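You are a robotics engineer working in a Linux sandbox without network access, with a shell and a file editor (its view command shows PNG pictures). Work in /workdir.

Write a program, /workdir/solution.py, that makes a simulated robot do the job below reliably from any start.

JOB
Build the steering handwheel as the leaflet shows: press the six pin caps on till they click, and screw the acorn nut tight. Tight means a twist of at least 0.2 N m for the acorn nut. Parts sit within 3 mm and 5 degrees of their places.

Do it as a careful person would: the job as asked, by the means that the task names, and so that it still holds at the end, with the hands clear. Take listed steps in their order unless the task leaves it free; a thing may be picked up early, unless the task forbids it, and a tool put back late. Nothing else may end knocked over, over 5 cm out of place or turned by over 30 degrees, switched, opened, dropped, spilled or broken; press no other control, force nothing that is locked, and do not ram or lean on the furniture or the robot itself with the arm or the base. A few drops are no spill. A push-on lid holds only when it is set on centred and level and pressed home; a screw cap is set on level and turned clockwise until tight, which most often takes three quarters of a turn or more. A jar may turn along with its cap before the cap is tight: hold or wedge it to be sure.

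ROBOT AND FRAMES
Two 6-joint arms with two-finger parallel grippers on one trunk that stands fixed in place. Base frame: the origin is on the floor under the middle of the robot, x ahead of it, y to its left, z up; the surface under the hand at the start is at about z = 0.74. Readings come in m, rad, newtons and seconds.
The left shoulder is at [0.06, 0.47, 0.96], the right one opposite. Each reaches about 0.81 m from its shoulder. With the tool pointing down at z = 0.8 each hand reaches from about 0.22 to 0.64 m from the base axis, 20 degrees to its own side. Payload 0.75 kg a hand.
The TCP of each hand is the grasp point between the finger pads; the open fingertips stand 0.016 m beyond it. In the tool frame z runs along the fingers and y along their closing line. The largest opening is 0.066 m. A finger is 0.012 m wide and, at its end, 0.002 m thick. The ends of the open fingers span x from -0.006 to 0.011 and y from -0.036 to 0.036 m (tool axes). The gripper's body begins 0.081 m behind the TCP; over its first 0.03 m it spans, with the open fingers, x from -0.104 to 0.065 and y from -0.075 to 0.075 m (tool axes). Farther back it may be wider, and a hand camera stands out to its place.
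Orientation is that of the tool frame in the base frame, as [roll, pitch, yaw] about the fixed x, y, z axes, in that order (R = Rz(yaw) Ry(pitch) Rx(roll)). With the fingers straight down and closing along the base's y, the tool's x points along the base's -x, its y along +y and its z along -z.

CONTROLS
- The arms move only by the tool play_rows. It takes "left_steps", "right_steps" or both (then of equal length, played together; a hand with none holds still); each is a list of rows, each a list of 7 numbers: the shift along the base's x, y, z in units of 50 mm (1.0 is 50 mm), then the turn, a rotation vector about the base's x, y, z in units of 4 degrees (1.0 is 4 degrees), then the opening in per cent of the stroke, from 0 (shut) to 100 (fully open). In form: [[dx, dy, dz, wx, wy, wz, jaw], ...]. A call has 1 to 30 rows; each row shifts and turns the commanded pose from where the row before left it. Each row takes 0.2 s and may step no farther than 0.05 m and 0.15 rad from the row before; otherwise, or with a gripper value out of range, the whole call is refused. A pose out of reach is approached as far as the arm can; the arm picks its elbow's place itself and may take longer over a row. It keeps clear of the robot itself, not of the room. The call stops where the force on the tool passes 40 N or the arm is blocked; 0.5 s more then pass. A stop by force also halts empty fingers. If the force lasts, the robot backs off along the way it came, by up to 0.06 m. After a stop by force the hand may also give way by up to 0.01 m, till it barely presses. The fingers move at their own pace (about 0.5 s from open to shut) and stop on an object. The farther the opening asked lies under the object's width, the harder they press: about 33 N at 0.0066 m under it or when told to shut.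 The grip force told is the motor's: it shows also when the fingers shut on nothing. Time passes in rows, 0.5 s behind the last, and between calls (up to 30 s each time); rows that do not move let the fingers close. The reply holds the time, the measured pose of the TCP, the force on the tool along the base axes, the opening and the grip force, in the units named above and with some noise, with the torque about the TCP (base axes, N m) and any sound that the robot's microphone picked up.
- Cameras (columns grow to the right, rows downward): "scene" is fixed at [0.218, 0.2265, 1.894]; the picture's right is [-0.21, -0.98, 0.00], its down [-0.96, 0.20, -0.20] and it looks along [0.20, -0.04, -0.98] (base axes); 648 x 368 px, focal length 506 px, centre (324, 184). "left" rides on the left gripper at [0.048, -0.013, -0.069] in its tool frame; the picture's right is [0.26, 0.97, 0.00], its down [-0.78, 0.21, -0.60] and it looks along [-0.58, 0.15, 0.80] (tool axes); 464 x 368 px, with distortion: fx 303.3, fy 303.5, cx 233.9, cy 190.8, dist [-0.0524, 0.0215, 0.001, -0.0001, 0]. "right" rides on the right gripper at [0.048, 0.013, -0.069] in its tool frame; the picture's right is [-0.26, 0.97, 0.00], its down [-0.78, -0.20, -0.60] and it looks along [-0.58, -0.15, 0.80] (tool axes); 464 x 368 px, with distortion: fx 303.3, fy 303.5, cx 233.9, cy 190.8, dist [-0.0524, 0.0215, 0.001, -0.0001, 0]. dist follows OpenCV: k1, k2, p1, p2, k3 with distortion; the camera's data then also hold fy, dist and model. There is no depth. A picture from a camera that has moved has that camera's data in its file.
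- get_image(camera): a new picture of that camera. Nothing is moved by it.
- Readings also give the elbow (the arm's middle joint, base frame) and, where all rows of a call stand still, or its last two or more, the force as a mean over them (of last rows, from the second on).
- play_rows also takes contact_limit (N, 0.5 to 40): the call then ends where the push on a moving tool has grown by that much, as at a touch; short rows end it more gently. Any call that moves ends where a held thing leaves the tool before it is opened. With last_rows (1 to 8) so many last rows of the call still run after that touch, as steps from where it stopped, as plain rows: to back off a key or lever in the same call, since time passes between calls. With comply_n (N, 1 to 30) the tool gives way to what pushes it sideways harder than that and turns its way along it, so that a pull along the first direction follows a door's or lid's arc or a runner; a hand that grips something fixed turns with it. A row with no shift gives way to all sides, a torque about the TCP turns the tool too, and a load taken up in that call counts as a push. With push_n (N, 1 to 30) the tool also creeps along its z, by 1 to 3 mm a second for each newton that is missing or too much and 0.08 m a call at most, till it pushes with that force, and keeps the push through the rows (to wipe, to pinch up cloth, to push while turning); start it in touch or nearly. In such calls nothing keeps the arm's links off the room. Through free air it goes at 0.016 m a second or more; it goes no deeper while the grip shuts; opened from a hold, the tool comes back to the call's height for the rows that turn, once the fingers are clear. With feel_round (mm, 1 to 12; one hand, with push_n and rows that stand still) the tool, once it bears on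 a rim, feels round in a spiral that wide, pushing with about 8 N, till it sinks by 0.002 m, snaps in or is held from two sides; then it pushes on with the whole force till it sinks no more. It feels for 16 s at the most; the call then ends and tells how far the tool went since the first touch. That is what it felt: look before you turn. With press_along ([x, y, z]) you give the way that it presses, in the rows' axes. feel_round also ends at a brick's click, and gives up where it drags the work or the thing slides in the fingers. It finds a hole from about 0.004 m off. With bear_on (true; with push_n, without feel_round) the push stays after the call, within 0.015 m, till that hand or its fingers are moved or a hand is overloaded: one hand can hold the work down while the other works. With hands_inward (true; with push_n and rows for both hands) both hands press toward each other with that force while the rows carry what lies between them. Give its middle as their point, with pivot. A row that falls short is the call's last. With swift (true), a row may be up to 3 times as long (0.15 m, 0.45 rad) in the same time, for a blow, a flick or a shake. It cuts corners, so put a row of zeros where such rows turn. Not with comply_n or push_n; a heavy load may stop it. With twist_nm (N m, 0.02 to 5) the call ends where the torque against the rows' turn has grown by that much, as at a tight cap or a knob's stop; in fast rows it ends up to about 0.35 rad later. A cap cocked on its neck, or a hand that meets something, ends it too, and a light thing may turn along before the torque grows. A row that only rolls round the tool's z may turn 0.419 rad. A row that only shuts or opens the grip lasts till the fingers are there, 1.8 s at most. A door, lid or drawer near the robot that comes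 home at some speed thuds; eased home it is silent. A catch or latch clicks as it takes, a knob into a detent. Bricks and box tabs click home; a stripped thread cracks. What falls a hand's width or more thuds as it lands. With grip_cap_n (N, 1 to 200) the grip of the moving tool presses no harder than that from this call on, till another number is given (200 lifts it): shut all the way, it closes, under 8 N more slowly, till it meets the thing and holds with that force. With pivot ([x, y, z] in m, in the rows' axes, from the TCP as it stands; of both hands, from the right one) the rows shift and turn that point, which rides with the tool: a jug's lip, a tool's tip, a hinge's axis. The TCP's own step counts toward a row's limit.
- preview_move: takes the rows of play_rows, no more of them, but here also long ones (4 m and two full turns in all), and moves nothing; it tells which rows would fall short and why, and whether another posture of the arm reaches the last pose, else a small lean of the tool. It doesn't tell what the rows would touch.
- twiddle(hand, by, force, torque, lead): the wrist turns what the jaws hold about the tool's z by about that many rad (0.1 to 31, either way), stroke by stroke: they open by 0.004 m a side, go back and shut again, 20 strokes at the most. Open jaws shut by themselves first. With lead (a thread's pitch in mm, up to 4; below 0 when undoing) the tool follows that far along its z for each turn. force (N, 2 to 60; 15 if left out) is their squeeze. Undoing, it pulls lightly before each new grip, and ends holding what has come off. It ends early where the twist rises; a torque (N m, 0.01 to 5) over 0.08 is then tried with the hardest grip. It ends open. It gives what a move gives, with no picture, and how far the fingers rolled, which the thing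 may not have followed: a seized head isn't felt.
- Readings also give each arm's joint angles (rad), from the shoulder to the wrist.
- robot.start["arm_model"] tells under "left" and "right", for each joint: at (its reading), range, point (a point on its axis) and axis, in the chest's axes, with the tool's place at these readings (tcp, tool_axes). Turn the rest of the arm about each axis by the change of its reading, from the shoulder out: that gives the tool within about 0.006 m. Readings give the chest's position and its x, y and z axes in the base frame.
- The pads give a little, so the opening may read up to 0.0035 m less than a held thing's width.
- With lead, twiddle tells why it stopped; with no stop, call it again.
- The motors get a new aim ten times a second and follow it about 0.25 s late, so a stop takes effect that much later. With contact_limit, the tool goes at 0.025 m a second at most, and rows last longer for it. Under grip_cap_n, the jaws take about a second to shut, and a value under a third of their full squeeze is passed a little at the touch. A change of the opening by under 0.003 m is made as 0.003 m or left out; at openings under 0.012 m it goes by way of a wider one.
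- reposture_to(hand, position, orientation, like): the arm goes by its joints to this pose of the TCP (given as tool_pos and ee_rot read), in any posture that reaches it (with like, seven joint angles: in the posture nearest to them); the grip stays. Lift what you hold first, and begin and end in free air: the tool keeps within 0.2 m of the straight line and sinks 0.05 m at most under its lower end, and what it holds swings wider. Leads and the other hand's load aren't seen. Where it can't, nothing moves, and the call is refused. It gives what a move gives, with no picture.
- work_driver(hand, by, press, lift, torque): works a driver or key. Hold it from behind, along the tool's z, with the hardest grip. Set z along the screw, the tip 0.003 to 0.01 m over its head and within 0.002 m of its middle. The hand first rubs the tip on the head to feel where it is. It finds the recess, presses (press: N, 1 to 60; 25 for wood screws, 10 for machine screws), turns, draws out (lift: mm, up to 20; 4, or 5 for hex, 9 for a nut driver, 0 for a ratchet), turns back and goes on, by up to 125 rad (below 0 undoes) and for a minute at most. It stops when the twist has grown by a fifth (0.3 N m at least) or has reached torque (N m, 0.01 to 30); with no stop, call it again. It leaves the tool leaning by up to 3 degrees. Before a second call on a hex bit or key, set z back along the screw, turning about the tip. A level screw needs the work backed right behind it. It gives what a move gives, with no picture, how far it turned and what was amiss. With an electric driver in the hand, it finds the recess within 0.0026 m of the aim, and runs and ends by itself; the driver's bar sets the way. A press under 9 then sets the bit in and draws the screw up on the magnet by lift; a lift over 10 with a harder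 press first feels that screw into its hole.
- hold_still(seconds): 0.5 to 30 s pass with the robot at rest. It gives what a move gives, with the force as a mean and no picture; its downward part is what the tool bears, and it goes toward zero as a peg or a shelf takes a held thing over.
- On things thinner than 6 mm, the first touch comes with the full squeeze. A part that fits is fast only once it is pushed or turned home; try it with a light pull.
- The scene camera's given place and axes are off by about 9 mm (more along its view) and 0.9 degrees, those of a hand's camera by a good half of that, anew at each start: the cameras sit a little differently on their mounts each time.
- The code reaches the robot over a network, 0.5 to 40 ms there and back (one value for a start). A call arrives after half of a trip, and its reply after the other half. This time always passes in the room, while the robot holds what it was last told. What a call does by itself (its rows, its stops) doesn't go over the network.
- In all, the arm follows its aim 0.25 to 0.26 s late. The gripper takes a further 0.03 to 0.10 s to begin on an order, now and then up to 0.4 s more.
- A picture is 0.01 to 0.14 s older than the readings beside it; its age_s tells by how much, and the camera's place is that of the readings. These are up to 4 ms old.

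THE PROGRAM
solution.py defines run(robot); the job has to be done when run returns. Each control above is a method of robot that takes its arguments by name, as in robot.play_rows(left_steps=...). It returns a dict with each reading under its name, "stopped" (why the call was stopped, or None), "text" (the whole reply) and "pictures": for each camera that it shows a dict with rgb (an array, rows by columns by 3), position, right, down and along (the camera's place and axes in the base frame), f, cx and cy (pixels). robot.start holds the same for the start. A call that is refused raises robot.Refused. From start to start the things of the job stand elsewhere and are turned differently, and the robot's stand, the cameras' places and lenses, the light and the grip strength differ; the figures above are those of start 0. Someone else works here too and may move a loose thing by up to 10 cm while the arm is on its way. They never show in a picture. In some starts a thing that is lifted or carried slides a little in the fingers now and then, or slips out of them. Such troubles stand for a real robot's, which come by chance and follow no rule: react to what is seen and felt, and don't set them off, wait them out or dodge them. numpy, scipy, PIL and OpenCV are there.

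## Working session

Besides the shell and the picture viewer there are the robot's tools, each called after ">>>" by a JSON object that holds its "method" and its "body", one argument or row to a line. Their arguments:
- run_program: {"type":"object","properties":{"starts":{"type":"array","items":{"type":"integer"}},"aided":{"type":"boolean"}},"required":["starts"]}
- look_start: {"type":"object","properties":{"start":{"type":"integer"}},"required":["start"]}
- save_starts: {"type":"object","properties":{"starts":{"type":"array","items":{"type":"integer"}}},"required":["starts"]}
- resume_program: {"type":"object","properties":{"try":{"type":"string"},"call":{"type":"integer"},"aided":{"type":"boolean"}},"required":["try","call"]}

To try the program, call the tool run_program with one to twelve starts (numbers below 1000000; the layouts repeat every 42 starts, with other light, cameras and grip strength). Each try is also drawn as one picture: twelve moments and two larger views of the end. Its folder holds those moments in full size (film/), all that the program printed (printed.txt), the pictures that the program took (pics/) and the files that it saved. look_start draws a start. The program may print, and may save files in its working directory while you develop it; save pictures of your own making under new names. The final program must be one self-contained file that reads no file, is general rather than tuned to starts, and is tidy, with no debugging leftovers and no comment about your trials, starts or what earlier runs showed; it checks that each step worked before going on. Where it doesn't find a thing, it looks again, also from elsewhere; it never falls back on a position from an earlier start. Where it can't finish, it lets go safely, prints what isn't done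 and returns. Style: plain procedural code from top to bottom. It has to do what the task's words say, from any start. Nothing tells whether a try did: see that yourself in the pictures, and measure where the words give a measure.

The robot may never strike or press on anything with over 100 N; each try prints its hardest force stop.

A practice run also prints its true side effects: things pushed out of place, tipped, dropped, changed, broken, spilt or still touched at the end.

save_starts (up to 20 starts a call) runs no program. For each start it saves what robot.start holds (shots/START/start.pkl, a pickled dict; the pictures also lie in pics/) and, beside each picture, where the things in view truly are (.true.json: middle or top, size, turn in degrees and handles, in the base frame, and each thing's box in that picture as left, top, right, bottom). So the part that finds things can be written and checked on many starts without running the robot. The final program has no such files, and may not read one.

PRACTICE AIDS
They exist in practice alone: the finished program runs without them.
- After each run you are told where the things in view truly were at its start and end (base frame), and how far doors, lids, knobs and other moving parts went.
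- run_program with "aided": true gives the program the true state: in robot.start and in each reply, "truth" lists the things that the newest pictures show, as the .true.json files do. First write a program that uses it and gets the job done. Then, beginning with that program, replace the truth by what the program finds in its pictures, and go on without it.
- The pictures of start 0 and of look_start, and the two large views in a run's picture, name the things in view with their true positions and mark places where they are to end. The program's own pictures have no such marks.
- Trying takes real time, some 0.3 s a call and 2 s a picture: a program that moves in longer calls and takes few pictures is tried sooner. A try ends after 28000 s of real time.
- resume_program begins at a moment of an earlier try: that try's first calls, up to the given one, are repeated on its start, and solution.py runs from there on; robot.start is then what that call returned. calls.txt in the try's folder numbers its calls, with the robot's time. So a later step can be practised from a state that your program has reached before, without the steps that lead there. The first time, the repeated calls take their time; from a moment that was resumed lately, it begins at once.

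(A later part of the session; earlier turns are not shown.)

```bash
cd /workdir/dev/src; cat 00_head.py 10_geometry.py 20_arm.py
```

```text
"""Builds the steering handwheel: spokes, face ring, pin caps, hub plate and acorn nut.

The hand cameras find the parts by fitting their outlines. Views of the wheel frame also
calibrate the arms, whose readings are off by some degrees. Poses are 4 x 4 matrices,
lengths are in metres, and the state of the work is kept in the dict `job`.
"""
import cv2
import numpy as np

HANDS = ("left", "right")
TABLE = 0.74
DEG = np.pi / 180
SIXTH = np.pi / 3

# The parts. Heights count from a part's underside.
RIM_IN, RIM_OUT, RIM_TOP = 0.0923, 0.125, 0.0256
SLOT_HALF, SLOT_FLOOR = 0.0096, 0.008
PIN_CIRCLE, PIN_RADIUS, PIN_TOP = 0.1088, 0.003, 0.0432
HUB_RADIUS, BOSS_RADIUS, STUD_RADIUS, STUD_TOP = 0.04, 0.016, 0.005, 0.0535
RIB_HALF, RIB_TOP = 0.0046, 0.0064
SPOKE_SIDE, HOLE_RADIUS = 0.0176, 0.00355
SPOKE_FOOT, SPOKE_BLOCK, SPOKE_END = (-0.0912, -0.067), (-0.0193, 0.0193), 0.0758
RING_HEIGHT, STRIPES = 0.008, ((0.094, 0.097), (0.121, 0.1235))
PLATE_FLANGE, PLATE_HEIGHT, PLATE_HOLE = 0.004, 0.016, 0.0057
CAP_RADIUS, CAP_WALL, CAP_HEIGHT = 0.008, 0.009, 0.0155
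NUT_FLAT, NUT_WALL, NUT_DOME, NUT_HEIGHT = 0.013, 0.014, 0.0125, 0.026

# The robot.
JOINTS = [0, 1, 3, 4, 5, 6]
STROKE = 0.066
TIP = np.array([0.0036, 0.0, 0.015])
TOOL_LENGTH, WRIST_REACH, FULL_REACH = 0.2, 0.595, 0.604
SLACK = np.array([0.1, 0.8, 0.1, 0.12, 0.1, 0.15]) * DEG
STIFFNESS = np.array([43.0, 265.0, 227.0, 10.0, 37.0, 10.0])


# ---------------------------------------------------------------- geometry

def pose(rotation, position):
    matrix = np.eye(4)
    matrix[:3, :3], matrix[:3, 3] = rotation, position
    return matrix


def inverse(matrix):
    return pose(matrix[:3, :3].T, -matrix[:3, :3].T @ matrix[:3, 3])


def rotation(vector):
    return cv2.Rodrigues(np.array(vector, float))[0]


def rotation_vector(matrix):
    skew = (matrix - matrix.T)[[2, 0, 1], [1, 2, 0]] / 2
    sine = np.linalg.norm(skew)
    return skew * np.arctan2(sine, (np.trace(matrix) - 1) / 2) / max(sine, 1e-15)


def nearest_rotation(columns):
    left, _, right = np.linalg.svd(np.array(columns, float).T)
    return left @ right


def twist(vector):
    """The pose made of a shift and a rotation vector."""
    return pose(rotation(vector[3:]), vector[:3])


def untwist(matrix):
    return np.r_[matrix[:3, 3], rotation_vector(matrix[:3, :3])]


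def level(x=0.0, y=0.0, z=0.0, yaw=0.0):
    return twist([x, y, z, 0, 0, yaw])


def yaw_of(matrix):
    return np.arctan2(matrix[1, 0], matrix[0, 0])


def wrapped(angle, period=2 * np.pi):
    return (angle + period / 2) % period - period / 2


def heading(angle):
    return np.array([np.cos(angle), np.sin(angle)])


def bearing(vector):
    return np.arctan2(vector[1], vector[0])


def placed(matrix, points):
    return points @ matrix[:3, :3].T + matrix[:3, 3]


def gap(goal, start):
    """The shift and turn, in the base's axes, that lead from one pose to another."""
    return np.r_[goal[:3, 3] - start[:3, 3], rotation_vector(goal[:3, :3] @ start[:3, :3].T)]


def displaced(matrix, step):
    return pose(rotation(step[3:]) @ matrix[:3, :3], matrix[:3, 3] + step[:3])


def raised(matrix, height):
    return level(z=height) @ matrix


def pointing(tip, yaw, lean=0.0):
    """The tool pose with the fingertips at tip and the camera looking toward yaw.

    With lean, the wrist lies back from the tips and the fingers slant toward yaw.
    """
    axes = rotation([0, 0, yaw]) @ rotation([0, -lean, 0]) @ np.diag([-1.0, 1.0, -1.0])
    return pose(axes, np.array(tip) - axes @ TIP)


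# ---------------------------------------------------------------- arms

def new_arm(start, hand):
    """The model and state of an arm. Its true joint angles are its readings plus "bias"."""
    model, chest = start["arm_model"][hand], np.array(start["chest position"])
    axes = np.array(model["axis"])[JOINTS]
    points = np.array(model["point"])[JOINTS] + chest
    home = pose(nearest_rotation(model["tool_axes"]), np.array(model["tcp"]) + chest)
    angles = np.array(model["at"])[JOINTS]
    given = inverse(home) @ camera_pose(start["pictures"][hand])
    return {"axes": axes / np.linalg.norm(axes, axis=1)[:, None], "points": points,
            "home": home, "home_angles": angles, "limits": np.array(model["range"])[JOINTS],
            "shoulder": points[1], "angles": angles, "bias": np.zeros(6),
            "given_mount": given, "mount": given, "pictures": 1,
            "command": home, "droop": np.zeros(6), "slack": np.zeros(6),
            "jaw": STROKE, "width": STROKE, "held": None}


def forward(arm, angles):
    """The tool's pose at these joint angles, and its Jacobian."""
    chain, axes, points = np.eye(4), [], []
    for axis, point, turn in zip(arm["axes"], arm["points"], angles - arm["home_angles"]):
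        axes.append(chain[:3, :3] @ axis)
        points.append(placed(chain, point))
        turned = rotation(axis * turn)
        chain = chain @ pose(turned, point - turned @ point)
    tool = chain @ arm["home"]
    return tool, np.vstack([np.cross(axes, tool[:3, 3] - np.array(points)).T, np.array(axes).T])


def joint_angles(arm, goal, seed=None):
    """The joint angles, elbow up, that bring the tool to a pose, drawn back if it is too far."""
    beyond = max(0.0, 1 - FULL_REACH / stretch(arm, goal))
    goal = level(*beyond * (arm["shoulder"] - wrist_of(goal))) @ goal
    if seed is None:
        out = bearing(wrist_of(goal) - arm["shoulder"])
        side = np.sign(arm["axes"][0, 2])
        seed = np.array([side * out, 0.4, 1.2, 0.0, 1.4, side * wrapped(out - bearing(-goal[:2, 0]))])
    angles, weights = seed.copy(), np.array([1, 1, 1, 0.2, 0.2, 0.2])
    for _ in range(30):
        tool, jacobian = forward(arm, angles)
        error, jacobian = gap(goal, tool) * weights, jacobian * weights[:, None]
        if np.linalg.norm(error) < 1e-5:
            break
        step = np.linalg.solve(jacobian.T @ jacobian + 1e-6 * np.eye(6), jacobian.T @ error)
        angles += step * min(1, 0.4 / np.abs(step).max())
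        angles[2] = max(angles[2], 0.22)
    return angles


def wrist_of(tool):
    return tool[:3, 3] - TOOL_LENGTH * tool[:3, 2]


def stretch(arm, tool):
    return np.linalg.norm(wrist_of(tool) - arm["shoulder"])


def reaches(arm, tool):
    if not 0.16 < stretch(arm, tool) < WRIST_REACH:
        return False
    angles = joint_angles(arm, tool)
    read, margin = angles - arm["bias"], 4 * DEG
    within = (read > arm["limits"][:, 0] + margin) & (read < arm["limits"][:, 1] - margin)
    return within.all() and np.linalg.norm(gap(tool, forward(arm, angles)[0])) < 1e-3


def tool_pose(arm):
    """Where the tool truly is."""
    return forward(arm, arm["angles"] + arm["bias"])[0]


def take_readings(job, reply):
    job["reply"] = reply
    for hand in HANDS:
        arm = job[hand]
        roll, pitch, yaw = reply[hand + "_ee_rot"]
        axes = rotation([0, 0, yaw]) @ rotation([0, pitch, 0]) @ rotation([roll, 0, 0])
        seed = np.array(reply[hand + "_joint angles"])[JOINTS]
        arm["angles"] = joint_angles(arm, pose(axes, reply[hand + "_tool_pos"]), seed)
        arm["width"] = reply[hand + "_width"]


def note_droop(arm):
    """Notes how far the command lies from where the tool has come to rest in free air."""
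    arm["droop"] = gap(arm["command"], forward(arm, arm["angles"] + SLACK * arm["slack"])[0])


def play(job, hand, commands, pause=0, **options):
    """Sends commanded poses as rows, then still rows. Returns why it stopped, or None."""
    arm, steps = job[hand], []
    for command in commands:
        step = gap(command, arm["command"])
        count = int(max(np.linalg.norm(step[:3]) / 0.049, np.linalg.norm(step[3:]) / 0.147)) + 1
        steps += [step / count] * count
        arm["command"] = command
    steps += [np.zeros(6)] * pause
    jaw = float(np.clip(100 * arm["jaw"] / STROKE, 0, 100))
    rows = [np.r_[step[:3] / 0.05, step[3:] / (4 * DEG), jaw].tolist() for step in steps]
    for first in range(0, len(rows), 30):
        reply = job["robot"].play_rows(**{hand + "_steps": rows[first:first + 30]}, **options)
        take_readings(job, reply)
        if reply["stopped"]:
            arm["command"] = forward(arm, arm["angles"])[0]
            arm["droop"], arm["slack"] = np.zeros(6), np.zeros(6)
            return reply["stopped"]
    return None


def move(job, hand, goal, step=0.03, free=True, force=(0, 0, 0), pause=0):
    """Moves the tool straight to a true pose, taking up the slack of the joints.

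    A move that may touch something is not free. With force, the command goes as far
    beyond the goal as the soft joints need to push with it.
    """
    arm = job[hand]
    first, last = arm["angles"], joint_angles(arm, goal) - arm["bias"]
    start, (end, jacobian) = forward(arm, first)[0], forward(arm, last)
    count = int(max(np.linalg.norm(gap(end, start)[:3]) / step, np.abs(last - first).max() / 0.12)) + 1
    bend = jacobian[:3].T @ np.array(force, float) / STIFFNESS
    angles, commands = first, []
    for share in np.arange(1, count + 1) / count:
        between = first + share * (last - first)
        target = pose(forward(arm, between)[0][:3, :3], start[:3, 3] + share * (end[:3, 3] - start[:3, 3]))
        following = joint_angles(arm, target, between)
        arm["slack"] = np.clip(arm["slack"] + (following - angles) / (0.04 * DEG), -1, 1)
        angles = following
        commands.append(displaced(forward(arm, angles + SLACK * arm["slack"] + share * bend)[0], arm["droop"]))
    stopped = play(job, hand, commands, pause)
    if free and not stopped:
        note_droop(arm)
    return stopped


def trimmed(arm, goal, drop):
    """The pose, lower than now by drop, that is nearest over a goal by the waist and wrist alone.

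    The shoulder and elbow have too much friction for small corrections.
    """
    angles = joint_angles(arm, raised(tool_pose(arm), -drop), arm["angles"] + arm["bias"])
    tool, jacobian = forward(arm, angles)
    weights, light = np.array([1, 1, 0, 0.03, 0.03, 0.1]), [0, 3, 4, 5]
    angles[light] += np.linalg.lstsq(jacobian[:, light] * weights[:, None], gap(goal, tool) * weights, rcond=None)[0]
    return forward(arm, angles)[0]


def descend(job, hand, goal, within=0.0007):
    """Comes down to a pose in free air, correcting on the way and never turning back."""
    arm = job[hand]
    for _ in range(7):
        error = gap(tool_pose(arm), goal)
        if error[2] < 0.0009 and max(np.hypot(*error[:2]), 0.12 * abs(error[5])) < within:
            break
        drop = 0.0 if error[2] < 0.0009 else max(0.7 * error[2], error[2] - 0.004) if error[2] > 0.002 else error[2]
        stopped = move(job, hand, trimmed(arm, goal, drop), step=0.004)
        if stopped:
            return stopped
    return None


def set_jaw(job, hand, opening, **options):
    job[hand]["jaw"] = opening
    play(job, hand, [], pause=3, **options)
    return job[hand]["width"]


def tip_of(tool):
    return placed(tool, TIP)


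def travel(job, hand, goal, height=0.075):
    """Goes to a pose with the fingertips at least this high over the table on the way."""
    start = tool_pose(job[hand])
    lifts = [max(0.0, TABLE + height - tip_of(tool)[2]) for tool in (start, goal)]
    path = [goal]
    if np.linalg.norm(gap(goal, start) * [1, 1, 0, 0.1, 0.1, 0.1]) > 0.015:
        path = [raised(tool, lift) for tool, lift in zip((start, goal), lifts) if lift > 0.004] + path
    for waypoint in path:
        stopped = move(job, hand, waypoint, step=0.035)
        if stopped:
            return stopped
    return None


def park(job, hand):
    """Takes a hand out of the other's way."""
    tip = job[hand]["shoulder"] * [1, 0.9, 0] + [0.24, 0, TABLE + 0.24]
    if np.linalg.norm(tip_of(tool_pose(job[hand])) - tip) > 0.04:
        travel(job, hand, pointing(tip, 0.0), 0.1)


def other(hand):
    return HANDS[1 - HANDS.index(hand)]
```

```bash
cd /workdir/dev/src; cat 30_shapes.py 40_vision.py
```

```text
# ---------------------------------------------------------------- shapes of the parts
# An outline is an array of edge points: position, direction, and shade. The shade is 1 or -1
# where it is known that the edge's right or left side, seen from above, is the brighter.

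def line(start, end, count):
    start, along = np.array(start, float), np.subtract(end, start)
    points = start + (np.arange(count)[:, None] + 0.5) / count * along
    return np.c_[points, np.tile(along / np.linalg.norm(along), (count, 1)), np.zeros(count)]


def arc(radius, z, count, span=(0, 2 * np.pi), x=0.0, shade=0):
    cos, sin = heading(span[0] + (np.arange(count) + 0.5) / count * (span[1] - span[0]))
    ones = np.ones(count)
    return np.c_[x + radius * cos, radius * sin, z * ones, -sin, cos, 0 * ones, shade * ones]


def placed_edges(matrix, edges):
    return np.c_[placed(matrix, edges[:, :3]), edges[:, 3:6] @ matrix[:3, :3].T, edges[:, 6]]


def sixfold(edges):
    return np.vstack([placed_edges(level(yaw=k * SIXTH), np.vstack(edges)) for k in range(6)])


def block(ends, count):
    half, edges = SPOKE_SIDE / 2, []
    for z in (0, SPOKE_SIDE):
        edges += [line([ends[0], y, z], [ends[1], y, z], count) for y in (-half, half)]
        edges += [line([x, -half, z], [x, half, z], 6) for x in ends]
    return edges + [line([x, y, 0], [x, y, SPOKE_SIDE], 5) for x in ends for y in (-half, half)]


def turned(profile, eye, count, at=np.eye(4)):
    """The two sides, seen from eye, of a body turned about z. Profile rows are (z, radius)."""
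    profile, eye = np.array(profile), placed(inverse(at), eye)
    steps = np.diff(profile, axis=0)
    lengths = np.r_[0, np.cumsum(np.hypot(*steps.T))]
    spots = (np.arange(count) + 0.5) / count * lengths[-1]
    z, radius = (np.interp(spots, lengths, column) for column in profile.T)
    slope = (steps[:, 1] / steps[:, 0])[np.searchsorted(lengths, spots) - 1]
    cosine = (radius - slope * (z - eye[2])) / np.hypot(*eye[:2])
    sides = []
    for sign in (-1, 1):
        cos, sin = heading(bearing(eye) + sign * np.arccos(np.clip(cosine, -1, 1)))
        points = np.c_[radius * cos, radius * sin, z]
        along = np.cross(np.c_[cos, sin, -slope], points - eye)
        along /= np.linalg.norm(along, axis=1)[:, None]
        sides.append(np.c_[points, along, np.zeros(count)][np.abs(cosine) < 1])
    return placed_edges(at, np.vstack(sides))


def dome(radius, base, top):
    return [(base + (top - base) * np.sin(a), radius * np.cos(a)) for a in np.linspace(0, np.pi / 2, 12)]


def inside_turned(profile, z, radius):
    return radius < np.interp(z, *np.array(profile).T, left=0, right=0) - 0.0003


def folded(points):
    """Radius, and x, |y| and z within the nearest of six sectors."""
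    radius = np.hypot(points[:, 0], points[:, 1])
    x, y = radius * heading(wrapped(bearing(points.T), SIXTH))
    return radius, x, np.abs(y), points[:, 2]


def frame_sector():
    edges = [arc(BOSS_RADIUS, RIM_TOP, 5, (0, SIXTH))]
    for radius, count in ((RIM_IN, 20), (RIM_OUT, 24), (HUB_RADIUS, 7)):
        cut = np.arcsin(SLOT_HALF / radius)
        edges += [arc(radius, RIM_TOP, count, (cut, SIXTH - cut)), arc(radius, SLOT_FLOOR, 4, (-cut, cut))]
    edges += [arc(radius, 0, 14, (0, SIXTH)) for radius in (RIM_IN, RIM_OUT)]
    inner, outer, hub = np.sqrt(np.square([RIM_IN, RIM_OUT, HUB_RADIUS]) - SLOT_HALF ** 2)
    for y in (-SLOT_HALF, SLOT_HALF):
        for z, count in ((RIM_TOP, 10), (SLOT_FLOOR, 5)):
            edges += [line([inner, y, z], [outer, y, z], count), line([BOSS_RADIUS, y, z], [hub, y, z], count - 2)]
        edges += [line([x, y, SLOT_FLOOR], [x, y, RIM_TOP], 5) for x in (inner, outer, hub)]
    return edges + [line([HUB_RADIUS, y, RIB_TOP], [RIM_IN, y, RIB_TOP], 12) for y in (-RIB_HALF, RIB_HALF)]


FRAME_EDGES = sixfold(frame_sector())
RING_EDGES = sixfold([arc(radius, z, 14, (0, SIXTH)) for radius in (RIM_IN, RIM_OUT) for z in (0, RING_HEIGHT)]
                     + [arc(radius, RING_HEIGHT, 14, (0, SIXTH), shade=shade)
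                        for stripe in STRIPES for radius, shade in zip(stripe, (1, -1))]
                     + [arc(HOLE_RADIUS, RING_HEIGHT, 16, x=PIN_CIRCLE, shade=1)])
SPOKE_EDGES = np.vstack(block(SPOKE_FOOT, 8) + block(SPOKE_BLOCK, 12) + [arc(HOLE_RADIUS, SPOKE_SIDE, 20, shade=1)])
SPOKE_AXIS = twist([0, 0, SPOKE_SIDE / 2, 0, np.pi / 2, 0])
SPOKE_WAIST = [(-0.067, 0.007), (-0.0193, 0.007)]
SPOKE_HANDLE = [(0.0193, 0.007), (0.072, 0.0065), (SPOKE_END, 0.002)]
PLATE_EDGES = np.vstack([arc(HUB_RADIUS, z, 60) for z in (0, PLATE_FLANGE)]
                        + [arc(BOSS_RADIUS, z, 30) for z in (PLATE_FLANGE, PLATE_HEIGHT)]
                        + [arc(PLATE_HOLE, PLATE_HEIGHT, 20)])
CAP_PROFILE = [(0, CAP_RADIUS)] + dome(CAP_RADIUS, CAP_WALL, CAP_HEIGHT)
NUT_PROFILE = dome(NUT_DOME, NUT_WALL, NUT_HEIGHT)
NUT_EDGE = NUT_FLAT / np.sqrt(3)
NUT_EDGES = sixfold([line([NUT_FLAT, -NUT_EDGE, z], [NUT_FLAT, NUT_EDGE, z], 6) for z in (0, NUT_WALL)]
                    + [line([NUT_FLAT, NUT_EDGE, 0], [NUT_FLAT, NUT_EDGE, NUT_WALL], 6)])


def post(radius, foot, top, eye, at):
    sides = turned([(foot, radius), (top - 0.002, radius)], eye, 12, at)
    return np.vstack([sides, placed_edges(at, arc(radius - 0.001, top, 10))])


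def outline(kind, eye):
    """All edges of a part, in its own frame, for a camera at eye."""
    if kind == "frame":
        pins = [post(PIN_RADIUS, SLOT_FLOOR + 0.004, PIN_TOP, eye, level(*PIN_CIRCLE * heading(k * SIXTH)))
                for k in range(6)]
        return np.vstack([FRAME_EDGES, post(STUD_RADIUS, RIM_TOP + 0.002, STUD_TOP, eye, np.eye(4))] + pins)
    if kind == "spoke":
        return np.vstack([SPOKE_EDGES] + [turned(side, eye, 14, SPOKE_AXIS) for side in (SPOKE_WAIST, SPOKE_HANDLE)])
    if kind == "plate":
        return np.vstack([PLATE_EDGES, turned([(PLATE_FLANGE, BOSS_RADIUS), (PLATE_HEIGHT, BOSS_RADIUS)], eye, 5)])
    if kind == "cap":
        return np.vstack([arc(CAP_RADIUS, 0, 40), turned(CAP_PROFILE, eye, 30)])
    if kind == "nut":
        return np.vstack([NUT_EDGES, turned(NUT_PROFILE, eye, 20)])
    return RING_EDGES


def inside(kind, points):
    """Which points, in a part's own frame, lie inside it."""
    if kind == "spoke":
        x, y, z = points[:, 0], np.abs(points[:, 1]), np.abs(points[:, 2] - SPOKE_SIDE / 2)
        square = ((x > SPOKE_FOOT[0]) & (x < SPOKE_FOOT[1])) | (np.abs(x) < SPOKE_BLOCK[1])
        return np.where(square, np.maximum(y, z) < SPOKE_SIDE / 2,
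                        inside_turned(SPOKE_WAIST + SPOKE_HANDLE, x, np.hypot(y, z)))
    radius, x, y, z = folded(points)
    rim = (radius > RIM_IN) & (radius < RIM_OUT)
    if kind == "frame":
        slotted = (rim | (radius < HUB_RADIUS)) & (z < np.where(y > SLOT_HALF, RIM_TOP, SLOT_FLOOR))
        pins = (np.hypot(x - PIN_CIRCLE, y) < PIN_RADIUS - 0.0002) & (z < PIN_TOP)
        middle = z < np.where(radius < STUD_RADIUS - 0.0002, STUD_TOP, RIM_TOP)
        return slotted | pins | (middle & (radius < BOSS_RADIUS)) | ((radius < RIM_IN) & (y < RIB_HALF) & (z < RIB_TOP))
    if kind == "plate":
        return (radius < HUB_RADIUS) & (z < np.where(radius < BOSS_RADIUS - 0.0002, PLATE_HEIGHT, PLATE_FLANGE))
    if kind == "cap":
        return inside_turned(CAP_PROFILE, z, radius)
    if kind == "nut":
        return np.where(z < NUT_WALL, x < NUT_FLAT, inside_turned(NUT_PROFILE, z, radius))
    return rim & (z < RING_HEIGHT)


# Half length, half width and height of a box round each part.
BOUNDS = {"frame": (RIM_OUT, RIM_OUT, STUD_TOP), "ring": (RIM_OUT, RIM_OUT, RING_HEIGHT),
          "spoke": (-SPOKE_FOOT[0], SPOKE_SIDE / 2, SPOKE_SIDE), "plate": (HUB_RADIUS, HUB_RADIUS, PLATE_HEIGHT),
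          "cap": (CAP_RADIUS, CAP_RADIUS, CAP_HEIGHT), "nut": (2 * NUT_EDGE, 2 * NUT_EDGE, NUT_HEIGHT)}

# A finger in the tool frame, y counted from its pad: the blade and the bulge at its root.
FINGER_BLADE = np.array([[8.9, 0, 14.8], [-1.3, 0, 14.2], [8.9, 1.5, 14.8], [-1.3, 1.5, 14.2],
                         [30, 4.5, -50], [22.5, 29, -50], [-24, 6, -50], [-24, 29, -50]]) / 1000
FINGER_ROOT = np.array([[30, 5, -50], [37, 6, -59], [30, 34, -50], [36, 34, -59], [0, 6, -60], [0, 60, -56]]) / 1000
FINGER_EDGES = np.vstack([line([0.0093, 0.0007, 0.0131], [0.0162, 0.0149, -0.02], 20),
                          line([-0.0019, 0.0001, 0.0119], [-0.0167, 0.00425, -0.03], 20),
                          line([0.0074, 0.00017, 0.01476], [-0.0002, -0.00006, 0.01419], 10)])


def both_fingers(points, width):
    """Points of a finger, moved to each of the two fingers at this opening."""
    shifted = points + np.eye(points.shape[1])[1] * width / 2
    return shifted, shifted * [1, -1, 1, 1, -1, 1, 1][:points.shape[1]]


# ---------------------------------------------------------------- fitting outlines to pictures

def camera_pose(picture):
    return pose(nearest_rotation([picture["right"], picture["down"], picture["along"]]), picture["position"])


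def project(view, points):
    """The pixels of points given in the camera's frame."""
    lens = view["lens"]
    return points[..., :2] / np.maximum(points[..., 2:], 0.003) * lens[[0, 1], [0, 1]] + lens[:2, 2]


def look(job, hand):
    """Takes a picture with a hand's camera and returns it as a view."""
    arm, picture = job[hand], job["robot"].get_image(camera=hand)["pictures"][hand]
    lens = np.array([[picture["f"], 0, picture["cx"]], [0, picture.get("fy", picture["f"]), picture["cy"]], [0, 0, 1]])
    rgb = cv2.undistort(picture["rgb"], lens, np.array(picture.get("dist", np.zeros(5)), float))
    # Both readings are a little noisy; their mean tells where the robot takes the camera to sit.
    arm["pictures"] += 1
    given = inverse(forward(arm, arm["angles"])[0]) @ camera_pose(picture)
    arm["given_mount"] = displaced(arm["given_mount"], gap(given, arm["given_mount"]) / arm["pictures"])
    angles = joint_angles(arm, camera_pose(picture) @ inverse(arm["given_mount"]), arm["angles"])
    view = {"hand": hand, "lens": lens, "angles": (angles + arm["angles"]) / 2, "width": arm["width"],
            "image": cv2.GaussianBlur(rgb.astype(np.float32), (0, 0), 0.7)}
    return located(job, view)


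def located(job, view):
    """Gives a view its camera's pose and the mask of what the fingers leave open."""
    arm = job[view["hand"]]
    view["tool"] = forward(arm, view["angles"] + arm["bias"])[0]
    view["pose"] = view["tool"] @ arm["mount"]
    hidden = np.zeros(view["image"].shape[:2], np.uint8)
    for corners in both_fingers(FINGER_BLADE, view["width"]) + both_fingers(FINGER_ROOT, view["width"]):
        pixels = project(view, placed(inverse(arm["mount"]), corners))
        cv2.fillConvexPoly(hidden, cv2.convexHull(np.round(pixels).astype(np.int32)), 1)
    hidden[[0, -1]], hidden[:, [0, -1]] = 1, 1
    view["open"] = 1 - cv2.dilate(hidden, np.ones((7, 7)))
    return view


def sample(image, pixels, mode=cv2.INTER_LINEAR):
    """The image at a two-dimensional array of pixels; zero outside it."""
    pixels = np.clip(pixels, -10, 2000).astype(np.float32)
    return cv2.remap(image, pixels[..., 0], pixels[..., 1], mode)


def in_sight(view, points, things):
    """Which points of the room the view shows, not hidden by the fingers or these things."""
    seen = placed(inverse(view["pose"]), points)
    shown = (seen[:, 2] > 0.02) & (sample(view["open"], project(view, seen)[None], cv2.INTER_NEAREST)[0] > 0)
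    rays = view["pose"][:3, 3] - points[shown]
    steps = np.r_[np.arange(0.001, 0.012, 0.001), np.arange(0.012, 0.11, 0.0025)]
    trail = points[shown, None] + steps[:, None] * (rays / np.linalg.norm(rays, axis=1)[:, None])[:, None]
    blocked = np.zeros(trail.shape[:2], bool)
    for thing in things:
        local = placed(inverse(thing["pose"]), trail)
        near = (np.abs(local) < BOUNDS[thing["kind"]]).all(2) & (local[..., 2] > 0)
        blocked[near] |= inside(thing["kind"], local[near])
    shown[shown] = ~blocked.any(1)
    return shown


def visible_edges(view, group, others=()):
    """The edges that the view shows of a group of things, in the frame of its first."""
    eye = view["pose"][:3, 3]
    edges = np.vstack([placed_edges(thing["pose"], outline(thing["kind"], placed(inverse(thing["pose"]), eye)))
                       for thing in group])
    edges = edges[in_sight(view, edges[:, :3], list(group) + list(others))]
    return placed_edges(inverse(group[0]["pose"]), edges)


def edge_pixels(view, seen, edges):
    """The pixels of edge points and the normals there, for a pose in the camera's frame."""
    pixels = project(view, placed(seen, edges[:, :3]))
    along = project(view, placed(seen, edges[:, :3] + 1e-4 * edges[:, 3:6])) - pixels
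    return pixels, np.c_[-along[:, 1], along[:, 0]] / (np.linalg.norm(along, axis=1)[:, None] + 1e-12)


def find_edges(view, pixels, normals, shades, reach):
    """How far along each normal the likeliest edge lies, and its contrast."""
    offsets = np.arange(-reach - 1, reach + 1.01, 0.5)
    across = pixels[:, None] + offsets[:, None] * normals[:, None]
    sideways = 1.5 * np.c_[-normals[:, 1], normals[:, 0]][:, None]
    profile = sum(sample(view["image"], across + k * sideways) for k in (-1, 0, 1)) / 3
    change = profile[:, 2:] - profile[:, :-2]
    contrast = np.linalg.norm(change, axis=2)
    peaks = (contrast[:, 1:-1] >= contrast[:, :-2]) & (contrast[:, 1:-1] > contrast[:, 2:])
    peaks &= change[:, 1:-1, 1] * shades[:, None] >= 0
    peaks &= sample(view["open"], across[:, 2:-2], cv2.INTER_NEAREST) > 0
    score = peaks * np.sqrt(contrast[:, 1:-1]) * np.exp(-(offsets[2:-2] / reach) ** 2)
    rows, best = np.arange(len(pixels)), score.argmax(1) + 1
    before, peak, after = (contrast[rows, best + k] for k in (-1, 0, 1))
    offset = offsets[best + 1] + 0.25 * (before - after) / np.minimum(before - 2 * peak + after, -1e-6)
    return offset, np.where(score.max(1) > 0, peak, 0)


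def refine(view, seen, edges, spread, step, reaches):
    """Moves edges onto the picture's, from a step off the expected pose and held to it by spread."""
    for reach in reaches:
        pixels, normals = edge_pixels(view, seen @ twist(step), edges)
        offset, contrast = find_edges(view, pixels, normals, edges[:, 6], reach)
        wanted = (pixels * normals).sum(1) + offset
        for _ in range(3):
            current = seen @ twist(step)
            points = placed(current, edges[:, :3])
            error = (project(view, points) * normals).sum(1) - wanted
            pull = normals * view["lens"][0, 0] / points[:, 2:]
            pull = np.c_[pull, -(pull * points[:, :2]).sum(1) / points[:, 2]] @ current[:3, :3]
            jacobian = np.c_[pull, np.cross(edges[:, :3], pull)]
            weight = np.clip(contrast / 15 - 0.2, 0, 1) / (1 + (error / (0.25 * reach)) ** 2) ** 2
            weight /= (0.35 * reach) ** 2
            information = jacobian.T @ (jacobian * weight[:, None])
            step = step - np.linalg.solve(information + np.diag(spread ** -2),
                                          jacobian.T @ (weight * error) + step / spread ** 2)
    return step, information, (np.abs(error) < 0.8) & (contrast > 4)


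def likely_steps(view, seen, edges, spread, count):
    """A few steps off the expected pose that lay the edges on strong edges of the picture."""
    edges, chance = edges[::len(edges) // 120 + 1], np.random.default_rng(0)
    steps = np.zeros((1, 6))
    for scale, blur in ((1.0, 2.5), (0.3, 1.5)):
        soft = cv2.GaussianBlur(view["image"], (0, 0), blur)
        slopes = [cv2.Sobel(soft, cv2.CV_32F, *order) * view["open"][..., None] for order in ((1, 0), (0, 1))]
        steps = np.vstack([steps, np.resize(steps, (400, 6)) + chance.normal(size=(400, 6)) * spread * scale])
        normals = edge_pixels(view, seen, edges)[1]
        pixels = np.array([project(view, placed(seen @ twist(step), edges[:, :3])) for step in steps])
        change = sum(sample(slope, pixels) * normals[:, k, None] for k, slope in enumerate(slopes))
        score = np.sqrt(np.linalg.norm(change, axis=2)).mean(1)
        steps = steps[np.argsort(-score)[:8]]
    return list(steps[:count])


def fit_edges(view, expected, edges, spread):
    """Fits edges, given in the frame of an expected pose, which may be off by spread along its axes.

    Returns the pose, what the picture tells of it, and the number and share of matched points.
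    """
    if len(edges) < 12:
        return {"pose": expected, "information": np.zeros((6, 6)), "matched": 0, "share": 0.0}
    seen, spread = inverse(view["pose"]) @ expected, np.maximum(spread, 1e-6)
    starts = [np.zeros(6)] + likely_steps(view, seen, edges, spread, 3)
    schedules = [(5, 4, 3, 2, 2)] + [(12, 10, 8, 6, 5, 4, 3, 2, 2)] * int(spread.max() > 0.02)
    results = [refine(view, seen, edges, spread, step, reaches) for step in starts for reaches in schedules]
    step, information, matched = max(results, key=lambda r: r[2].sum() - 0.5 * np.sum((r[0] / spread) ** 2))
    return {"pose": expected @ twist(step), "information": information,
            "matched": int(matched.sum()), "share": float(matched.mean())}


def fit(view, group, spread, others=()):
    """Fits a rigid group of things, then again with the edges that show at the pose found."""
    expected, spread = group[0]["pose"], np.array(spread, float)
    rough = fit_edges(view, expected, visible_edges(view, group, others), spread)
    shift = rough["pose"] @ inverse(expected)
    edges = visible_edges(view, [{**thing, "pose": shift @ thing["pose"]} for thing in group], others)
    if min(len(edges), rough["matched"]) < 12:
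        return {**rough, "matched": 0, "share": 0.0}
    step, information, matched = refine(view, inverse(view["pose"]) @ expected, edges, np.maximum(spread, 1e-6),
                                        untwist(inverse(expected) @ rough["pose"]), (4, 3, 2, 2))
    return {"pose": expected @ twist(step), "information": information,
            "matched": int(matched.sum()), "share": float(matched.mean())}
```

```bash
cd /workdir/dev/src; cat 50_colour.py 55_calibration.py 70_handling.py
```

```text
# ---------------------------------------------------------------- the table seen from above

CELL = 0.002
AREA = np.array([0.1, -0.8])
GRID = AREA + CELL * np.stack(np.meshgrid(np.arange(400), np.arange(800), indexing="ij"), -1)


def tints(view):
    """How coloured, how brassy and how bright each pixel is, next to the grey mat."""
    if "tints" not in view:
        logs = np.log(view["image"] + 4)
        red, yellow, light = logs[..., 0] - logs[..., 1], logs[..., 1] - logs[..., 2], logs[..., 1]
        mat = (view["open"] > 0) & (light > np.percentile(light[view["open"] > 0], 40))
        mat &= red + yellow < np.percentile((red + yellow)[mat], 60)
        red, yellow, light = (plane - np.median(plane[mat]) for plane in (red, yellow, light))
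        view["tints"] = np.dstack([np.clip((red + yellow - 0.15) / 0.2, 0, 1),
                                   np.clip((yellow - 1.6 * red - 0.05) / 0.15, 0, 1) * (red + yellow > 0.25),
                                   light]).astype(np.float32)
    return view["tints"]


def from_above(view, height):
    """The view's tints laid on the grid at a height over the table, and which cells it shows."""
    seen = placed(inverse(view["pose"]), np.dstack([GRID, np.full(GRID.shape[:2], TABLE + height)]))
    pixels = project(view, seen)
    steep = view["pose"][2, 3] - TABLE - height > 0.45 * np.linalg.norm(seen, axis=2)
    shown = sample(view["open"], pixels, cv2.INTER_NEAREST) * (steep & (seen[..., 2] > 0.02))
    return sample(tints(view), pixels), shown.astype(np.float32)


def band(inner, outer):
    """A ring of cells."""
    size = int(outer / CELL) + 1
    radius = CELL * np.hypot(*np.mgrid[-size:size + 1, -size:size + 1])
    return ((radius >= inner) & (radius <= outer)).astype(np.float32)


def mean_over(plane, shown, stencil, least=0.5):
    """The mean under a stencil at each cell; NaN where too little of it is shown."""
    cover = cv2.filter2D(shown, -1, stencil, borderType=cv2.BORDER_CONSTANT)
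    total = cv2.filter2D(plane * shown, -1, stencil, borderType=cv2.BORDER_CONSTANT)
    return np.where(cover > least * stencil.sum(), total / np.maximum(cover, 1e-6), np.nan)


def peaks(score, least, apart):
    """The cells, best first, where a score peaks above least."""
    score, found = np.nan_to_num(score, nan=-1.0), []
    while score.max() > least and len(found) < 12:
        found.append(np.unravel_index(score.argmax(), score.shape))
        score[np.linalg.norm(GRID - GRID[found[-1]], axis=2) < apart] = -1
    return found


def rim_score(planes, shown):
    """How much each cell looks like the middle of a wooden rim."""
    coloured = planes[..., 0]
    return (mean_over(coloured, shown, band(RIM_IN + 0.005, RIM_OUT - 0.005), 0.35)
            - mean_over(coloured, shown, band(RIM_OUT + 0.006, RIM_OUT + 0.02), 0.25) / 2
            - mean_over(coloured, shown, band(0.05, RIM_IN - 0.008), 0.35) / 2)


def spot_frame(view):
    """The rough pose of the wheel frame, by its rim, brass hub and ribs; None if not in view."""
    planes, shown = from_above(view, 0.018)
    hub = mean_over(planes[..., 1], shown, band(0, HUB_RADIUS - 0.005))
    found = peaks(rim_score(planes, shown) + np.minimum(hub, 0.6), 0.8, 1.0)
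    if not found:
        return None
    middle = GRID[found[0]]
    planes, shown = from_above(view, RIB_TOP)
    offsets = GRID - middle
    ribs = planes[..., 1] * shown * (np.abs(np.linalg.norm(offsets, axis=2) - 0.068) < 0.018)
    return level(*middle, TABLE, np.angle(np.sum(ribs * np.exp(6j * bearing(offsets.T).T))) / 6)


# ---------------------------------------------------------------- calibration

BIAS_SPREAD = np.array([1.5, 1.0, 1.2, 4.0, 2.5, 2.5]) * DEG
MOUNT_SPREAD = np.array([0.005] * 3 + [0.5 * DEG] * 3)
MODEL_NOISE = np.array([0.0004] * 3 + [0.1 * DEG] * 3)
PLANAR = [0, 1, 5]


def whitener(information, noise):
    """Scales the errors of a fitted pose, which also has this noise of its own, to unit size."""
    covariance = np.linalg.inv(information / 4 + np.eye(6)) + np.diag(noise ** 2)
    return np.linalg.inv(np.linalg.cholesky(covariance))


def note_sighting(job, view, found, target):
    """Keeps a fitted pose of the fingers, or of the frame at the place with this number."""
    noise = MODEL_NOISE * (1, 1, 1, 3, 3, 3) if target == "fingers" else MODEL_NOISE
    job["sightings"].append({"hand": view["hand"], "angles": view["angles"], "target": target,
                             "seen": inverse(view["pose"]) @ found["pose"],
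                             "scale": whitener(found["information"], noise)})


def sighting_error(job, sighting, size):
    """How far a sighting is from the calibration, and how that changes with its unknowns."""
    arm, first = job[sighting["hand"]], 12 * HANDS.index(sighting["hand"])
    tool, jacobian = forward(arm, sighting["angles"] + arm["bias"])
    camera = tool @ arm["mount"]
    found, slopes = camera @ sighting["seen"], np.zeros((6, size))
    motions = [(first + 6, camera, np.kron(np.eye(2), camera[:3, :3]))]
    if sighting["target"] == "fingers":
        target = tool
    else:
        target = job["places"][sighting["target"]]
        slopes[PLANAR, 24 + 3 * sighting["target"] + np.arange(3)] = -1
        motions.append((first, tool, jacobian))
    for column, origin, motion in motions:
        shift = motion[:3] + np.cross(motion[3:].T, found[:3, 3] - origin[:3, 3]).T
        slopes[:, column:column + 6] = np.vstack([target[:3, :3].T @ shift, target[:3, :3].T @ motion[3:]])
    return sighting["scale"] @ untwist(inverse(target) @ found), sighting["scale"] @ slopes


def calibrate(job):
    """Fits the joints' bias, the cameras' mounts and the frame's places to all sightings."""
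    places = job["places"]
    spread = np.r_[BIAS_SPREAD, MOUNT_SPREAD, BIAS_SPREAD, MOUNT_SPREAD, np.ones(3 * len(places))]
    for tolerance in (1e3, 1e3, 30, 8, 4, 4):
        known = [np.r_[job[hand]["bias"], untwist(inverse(job[hand]["given_mount"]) @ job[hand]["mount"])]
                 for hand in HANDS]
        matrix, vector = np.diag(spread ** -2), np.r_[known[0], known[1], np.zeros(3 * len(places))] / spread ** 2
        for sighting in job["sightings"]:
            error, slopes = sighting_error(job, sighting, len(spread))
            weight = 1 / (1 + error @ error / tolerance ** 2)
            matrix, vector = matrix + weight * slopes.T @ slopes, vector + weight * slopes.T @ error
        step = -np.linalg.solve(matrix, vector)
        for hand, own in zip(HANDS, step[:24].reshape(2, 12)):
            job[hand]["bias"] = job[hand]["bias"] + own[:6]
            job[hand]["mount"] = job[hand]["mount"] @ twist(own[6:])
        for number, (x, y, yaw) in enumerate(step[24:].reshape(-1, 3)):
            places[number] = places[number] @ level(x, y, 0, yaw)


def sight_fingers(job, view):
    """Fits the fingers' outline, which tells where the camera sits on the hand."""
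    bare = {**view, "open": np.pad(np.ones_like(view["open"][4:-4, 4:-4]), 4)}
    edges = np.vstack(both_fingers(FINGER_EDGES, view["width"]))
    found = fit_edges(bare, view["tool"], edges, np.array([0.005] * 3 + [1.2 * DEG] * 3))
    if found["share"] > 0.6:
        note_sighting(job, view, found, "fingers")
        calibrate(job)
    return found["share"] > 0.6


def sight_frame(job, view):
    """Fits the frame, where it is expected or else where its colours show it, and calibrates."""
    places, wide = job["places"], (0.005, 0.005, 0.008, 2.5 * DEG, 2.5 * DEG, 2.5 * DEG)
    for guess in places[-1:] + [spot_frame(view)]:
        if guess is None:
            continue
        if places:
            guess = guess @ level(yaw=SIXTH * round(wrapped(yaw_of(places[-1]) - yaw_of(guess)) / SIXTH))
        found = fit(view, [{"kind": "frame", "pose": guess}], wide)
        if found["share"] > 0.66 and found["matched"] > 250:
            if not places:
                places.append(guess)
            note_sighting(job, view, found, len(places) - 1)
            calibrate(job)
            return True
    return False


def viewpoint(target, distance, yaw, lean=0.0, roll=0.0):
    """The tool pose from which the camera shows a point between the open fingertips."""
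    axes = pointing(np.zeros(3), yaw, lean)[:3, :3] @ rotation([roll, 0, 0])
    return pose(axes, np.array(target) - axes @ ([0.048, 0, -0.069] + distance * np.array([-0.5, 0, 0.866])))


def varied_viewpoints(job, hand, count):
    """Views of the frame in postures as unlike each other as the arm can reach."""
    arm, chance = job[hand], np.random.default_rng(len(job["sightings"]))
    middle, options = job["places"][-1][:3, 3] + [0, 0, 0.02], []
    for _ in range(400):
        tool = viewpoint(middle + np.r_[chance.normal(size=2) * 0.02, 0], chance.uniform(0.17, 0.3),
                         chance.uniform(-np.pi, np.pi), chance.uniform(-18, 25) * DEG, chance.uniform(-15, 15) * DEG)
        if tip_of(tool)[2] > TABLE + 0.085 and 0.24 < tool[0, 3] < middle[0] + 0.03 and reaches(arm, tool):
            options.append((tool, joint_angles(arm, tool)))
    taken, chosen = [s["angles"] for s in job["sightings"] if s["hand"] == hand], []
    while options and len(chosen) < count:
        apart = [min(np.linalg.norm((angles - old) * [2, 2, 2, 3, 2, 0.6]) for old in taken) for _, angles in options]
        chosen.append(options.pop(int(np.argmax(apart))))
        taken.append(chosen[-1][1])
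    return [tool for tool, _ in sorted(chosen, key=lambda option: option[1][5])]


def study_frame(job, hand, count):
    """Looks at the bare frame from several sides. Returns how many views showed it."""
    park(job, other(hand))
    shown = 0
    for tool in varied_viewpoints(job, hand, count):
        travel(job, hand, tool, 0.09)
        shown += sight_frame(job, look(job, hand))
    return shown


def calibrate_arm(job, hand):
    """Finds the fingers and the frame in a hand's camera and calibrates the arm by them."""
    arm = job[hand]
    park(job, other(hand))
    spots = [(0.52, 0.0), (0.48, -0.15), (0.48, 0.15), (0.42, -0.3), (0.42, 0.3), (0.4, 0.0)]
    fingers = False
    for spot in [place[:2, 3] for place in job["places"]] + spots:
        views = [viewpoint(np.r_[spot, TABLE], 0.36, bearing(spot - arm["shoulder"][:2]), lean * DEG)
                 for lean in (0, 10, 20, 30)]
        travel(job, hand, next((tool for tool in views if reaches(arm, tool)), views[-1]), 0.15)
        if not fingers:
            for opening in (STROKE, 0.04, 0.053, STROKE):
                set_jaw(job, hand, opening)
                fingers = sight_fingers(job, look(job, hand)) or fingers
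        if fingers and sight_frame(job, look(job, hand)) and study_frame(job, hand, 7) >= 3:
            return True
    return False


# ---------------------------------------------------------------- picking and placing

# Across the fingers, and the fingertips' height over the part's underside.
GRIP_WIDTH = {"spoke": SPOKE_SIDE, "cap": 2 * CAP_RADIUS, "nut": 2 * NUT_FLAT, "plate": 2 * BOSS_RADIUS,
              "ring": RIM_OUT - RIM_IN, "frame": RIM_OUT - RIM_IN}
GRIP_HEIGHT = {"spoke": 0.0085, "cap": 0.0025, "nut": 0.004, "plate": 0.007, "ring": -0.001, "frame": 0.012}
ROUND = ("cap", "plate")


def grip_pose(kind, yaw, lean):
    """The tool's pose in the frame of the part that it grips."""
    spot = np.zeros(2)
    if kind == "spoke":
        spot = 0.009 * heading(yaw)
    return pointing(np.r_[spot, GRIP_HEIGHT[kind] + 0.004 * abs(np.sin(lean))], yaw, lean)


def wheel_parts(job):
    """The frame and all that has been fitted to it."""
    fitted = [thing for thing in job["things"] if thing.get("seat") is not None]
    for thing in fitted:
        thing["pose"] = job["frame"]["pose"] @ thing["seat"]
    return [job["frame"]] + fitted


def neighbours(job, group):
    """The other things that may hide a group from a camera."""
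    near = [thing for thing in job["things"] + [job["frame"]]
            if np.linalg.norm(gap(thing["pose"], group[0]["pose"])[:2]) < 0.27]
    return [thing for thing in near if not any(thing is member for member in group)]


def track(job, view, thing, shift, turn):
    """Fits a lying part near where it is thought to be. Returns whether it is there."""
    turn = 0 if thing["kind"] in ROUND else turn
    found = fit(view, [thing], (shift, shift, 0.001, 0.2 * DEG, 0.2 * DEG, turn), neighbours(job, [thing]))
    if found["share"] > 0.5:
        thing["pose"] = level(*found["pose"][:3, 3], yaw_of(found["pose"]))
    return found["share"] > 0.5


def track_wheel(job, view, shift, turn):
    group = wheel_parts(job)
    found = fit(view, group, (shift, shift, 0.0007, 0.1 * DEG, 0.1 * DEG, turn), neighbours(job, group))
    if found["share"] > 0.55 and found["matched"] > 60:
        job["frame"]["pose"] = level(*found["pose"][:3, 3], yaw_of(found["pose"]))
    return found["share"] > 0.55 and found["matched"] > 60


def track_held(job, view, shift, turn):
    """Fits the part in the hand, which may have slid along the pads or swung between them."""
    arm = job[view["hand"]]
    thing = arm["held"]
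    thing["pose"] = view["tool"] @ arm["hold"]
    pads = view["tool"] @ level(*TIP - [0, 0, 0.004])
    edges = placed_edges(inverse(pads) @ thing["pose"], visible_edges(view, [thing]))
    found = fit_edges(view, pads, edges, np.array([shift, 0.0004, shift, 0.3 * DEG, turn, 0.3 * DEG]))
    if found["share"] > 0.5:
        thing["pose"] = found["pose"] @ inverse(pads) @ thing["pose"]
        arm["hold"] = inverse(view["tool"]) @ thing["pose"]
    return found["share"] > 0.5


def pick(job, hand, thing, grip):
    """Picks a part up by a grip, looking at it on the way down."""
    arm, width = job[hand], GRIP_WIDTH[thing["kind"]]
    arm["jaw"] = STROKE
    travel(job, hand, raised(thing["pose"] @ grip, 0.06))
    if not track(job, look(job, hand), thing, 0.004, 3 * DEG):
        return False
    arm["jaw"] = width + 0.014
    descend(job, hand, raised(thing["pose"] @ grip, 0.024), 0.002)
    if not track(job, look(job, hand), thing, 0.001, 1 * DEG):
        return False
    descend(job, hand, thing["pose"] @ grip, 0.001)
    set_jaw(job, hand, 0)
    if not width - 0.004 < arm["width"] < width + 0.002:
        return False
    tool = tool_pose(arm)
    hold = inverse(tool) @ thing["pose"]
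    arm["held"], arm["hold"] = thing, hold
    move(job, hand, raised(tool, 0.04), step=0.01)
    return track_held(job, look(job, hand), 0.001, 1.5 * DEG)


def held_pose(arm):
    return tool_pose(arm) @ arm["hold"]
```

```bash
cd /workdir/dev; cat dbg.py; cat p3.py; cat ../truthlib.py; cat ../mont.py
```

```text
"""debug helpers"""
import sys; sys.path[:0]=['/workdir/dev','/workdir']
import lib, pickle, numpy as np, cv2
from lib import *
from mont import mont
np.set_printoptions(suppress=True,linewidth=200,precision=2)
def mm(v): return np.r_[np.array(v[:3])*1e3,np.degrees(v[3:])]
def overlay(view,group,others=(),zoom=True,n=368):
    e=visible_edges(view,group,others); uv=project(view,placed(inverse(view['pose'])@group[0]['pose'],e[:,:3]))
    im=np.clip(view['image'][:,:,::-1],0,255).astype(np.uint8); M=np.eye(3)[:2]; size=im.shape[1::-1]
    if zoom and len(uv):
        lo,hi=uv.min(0),uv.max(0); c=(lo+hi)/2; r=min(max((hi-lo).max()*.6,25),230); s=n/2/r
        M=np.array([[s,0,n/2-s*c[0]],[0,s,n/2-s*c[1]]]); size=(n,n)
    im=cv2.warpAffine(im,M,size,flags=cv2.INTER_CUBIC)
    for u in uv: cv2.circle(im,tuple(np.round(M@np.r_[u,1]).astype(int)),0 if M[0,0]<1.5 else 1,(0,255,0),-1)
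    return im
def picture(view):
    im=np.clip(view['image'][:,:,::-1],0,255).astype(np.uint8).copy()
    cv2.drawContours(im,cv2.findContours(view['open'],cv2.RETR_LIST,cv2.CHAIN_APPROX_NONE)[0],-1,(255,0,255),1)
    return im
class Fake:
    def get_image(s,camera): return {'pictures':{camera:s.pic}}
def truth_pose(t):
    yaw=np.radians(t['yaw']); T=level(*t['centre'][:2],t['foot_top_z'][0],yaw)
    return T@level(0.0077) if t['name']=='wheel spoke' else T
def new_job(robot):
    job={'robot':robot,'sightings':[],'places':[],**{h:new_arm(robot.start,h) for h in HANDS}}
    take_readings(job,robot.start); return job
def save(job,name):
    pickle.dump({k:v for k,v in job.items() if k!='robot'},open(name,'wb'))
def restore(robot,name):
    job=pickle.load(open(name,'rb')); job['robot']=robot; take_readings(job,robot.start); return job
def truth(job,cam='scene'):
    return job['robot'].get_image(camera=cam)['truth']
def say(job,h,goal,tag=''):
    r=job['reply']; print(tag,'err',mm(gap(tool_pose(job[h]),goal)),'F',r.get(h+'_mean force',r[h+'_ft_force']),'w',r[h+'_width'],r['stopped'] or '',r.get('sound',''))
KIND={'wheel spoke':'spoke','pin cap':'cap','acorn nut':'nut','hub plate':'plate','face ring':'ring'}
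def cheat(job,tr):
    job['frame']={'kind':'frame','pose':job['places'][-1].copy()}
    job['things']=[{'kind':KIND[t['name']],'pose':truth_pose(t)} for t in tr if t['name'] in KIND]
FITS=[]
def spy():
    f0=lib.fit_edges; f1=lib.fit
    def fe(view,expected,edges,spread):
        r=f0(view,expected,edges,spread)
        if sys._getframe(1).f_code.co_name!='fit': note(view,expected,edges,r,sys._getframe(1).f_code.co_name)
        return r
    def ff(view,group,spread,others=()):
        r=f1(view,group,spread,others); sh=r['pose']@inverse(group[0]['pose'])
        note(view,group[0]['pose'],visible_edges(view,[{**t,'pose':sh@t['pose']} for t in group],others),r,sys._getframe(1).f_code.co_name+' '+group[0]['kind']); return r
    def note(view,expected,e,r,name):
        uv=project(view,placed(inverse(view['pose'])@r['pose'],e[:,:3])); im=np.clip(view['image'][:,:,::-1],0,255).astype(np.uint8).copy()
        for u in uv: cv2.circle(im,tuple(np.round(u).astype(int)),0,(0,255,0),-1)
        d=mm(untwist(inverse(expected)@r['pose']))
        cv2.putText(im,'%d %s %s q%.2f n%d'%(len(FITS),name,view['hand'][0],r['share'],r['matched']),(3,348),0,.45,(0,255,255)); cv2.putText(im,' '.join('%.1f'%x for x in d),(3,364),0,.45,(0,255,255))
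        import os; os.makedirs('fits',exist_ok=True); cv2.imwrite('fits/%03d.jpg'%len(FITS),im,[1,95]); FITS.append((name,r['share'],r['matched'],d))
    lib.fit_edges=fe; lib.fit=ff
from dbg import *
def run(robot):
    job=new_job(robot); h='right'; arm=job[h]
    print(calibrate_arm(job,h)); cheat(job,robot.start['truth']); spy()
    spokes=sorted([t for t in job['things'] if t['kind']=='spoke'],key=lambda t:t['pose'][0,3])
    for k,th in zip((0,2,4,1,3),spokes):
        seat=level(yaw=k*SIXTH)@level(PIN_CIRCLE,0,SLOT_FLOOR); best=[]
        for lean in (0,10,20,30):
            for yaw in (0,np.pi):
                g=grip_pose('spoke',yaw,lean*DEG); P=[th['pose']@g,raised(job['frame']['pose']@seat@g,.04)]
                if all(reaches(arm,p) for p in P): best.append((lean+1500*max(0,stretch(arm,P[1])-.565),lean,yaw,g))
        if not best: print('none'); continue
        _,lean,yaw,g=min(best,key=lambda b:b[0]); ok=pick(job,h,th,g); print(k,'lean',lean,yaw,ok,arm['width'],mm(gap(g@arm['hold'],np.eye(4))))
        if not ok: set_jaw(job,h,.04); move(job,h,raised(tool_pose(arm),.05)); continue
        goal=lambda z:raised(job['frame']['pose']@seat@inverse(arm['hold']),z); rel=lambda:mm(untwist(inverse(job['frame']['pose']@seat)@held_pose(arm)))
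        E=PIN_TOP-SLOT_FLOOR
        travel(job,h,goal(E+.03)); descend(job,h,goal(E+.01),.002); v=look(job,h); track_held(job,v,.0005,1*DEG); track_wheel(job,v,.001,.5*DEG)
        descend(job,h,goal(E+.003)); print(' hover',rel())
        for z in (E-.005,.021,.011):
            move(job,h,goal(z),step=.003,free=False); print(' z%.0f'%(z*1e3),rel(),job['reply']['right_ft_force'])
        set_jaw(job,h,.028); print(job['reply'].get('sound')); move(job,h,raised(tool_pose(arm),.06),step=.01); arm['held']=None; set_jaw(job,h,STROKE)
        th['seat']=seat; wheel_parts(job); v=look(job,h); r=lib.fit(v,[th],(.001,.001,.003,.02,.03,.01),neighbours(job,[th])); print(' seated',r['share'],mm(untwist(inverse(th['pose'])@r['pose'])))
    park(job,h)
import json, glob, pickle, numpy as np
def truth(i):
    out={}
    for c in ['scene','left','right']:
        for t in json.load(open(f'/workdir/shots/{i}/pics/000_{c}.true.json'))['things']:
            out[(t['name'],tuple(t['centre']))]=t
    return list(out.values())
import sys, cv2, numpy as np, os
def mont(files,out,cols=4,scale=1.0,labels=None):
    ims=[]
    for k,f in enumerate(files):
        im=cv2.imread(f) if isinstance(f,str) else f.copy()
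        if scale!=1: im=cv2.resize(im,None,fx=scale,fy=scale,interpolation=cv2.INTER_CUBIC if scale>1 else cv2.INTER_AREA)
        lab=labels[k] if labels else (os.path.basename(f)[:-4] if isinstance(f,str) else str(k))
        cv2.putText(im,lab,(4,16),0,0.5,(0,255,255),1)
        ims.append(im)
    h=max(i.shape[0] for i in ims); w=max(i.shape[1] for i in ims)
    ims=[np.pad(i,((0,h-i.shape[0]),(0,w-i.shape[1]),(0,0))) for i in ims]
    while len(ims)%cols: ims.append(ims[0]*0)
    cv2.imwrite(out,np.vstack([np.hstack(ims[r:r+cols]) for r in range(0,len(ims),cols)]))
if __name__=='__main__':
    mont(sys.argv[4:],sys.argv[1],int(sys.argv[2]),float(sys.argv[3]))
```

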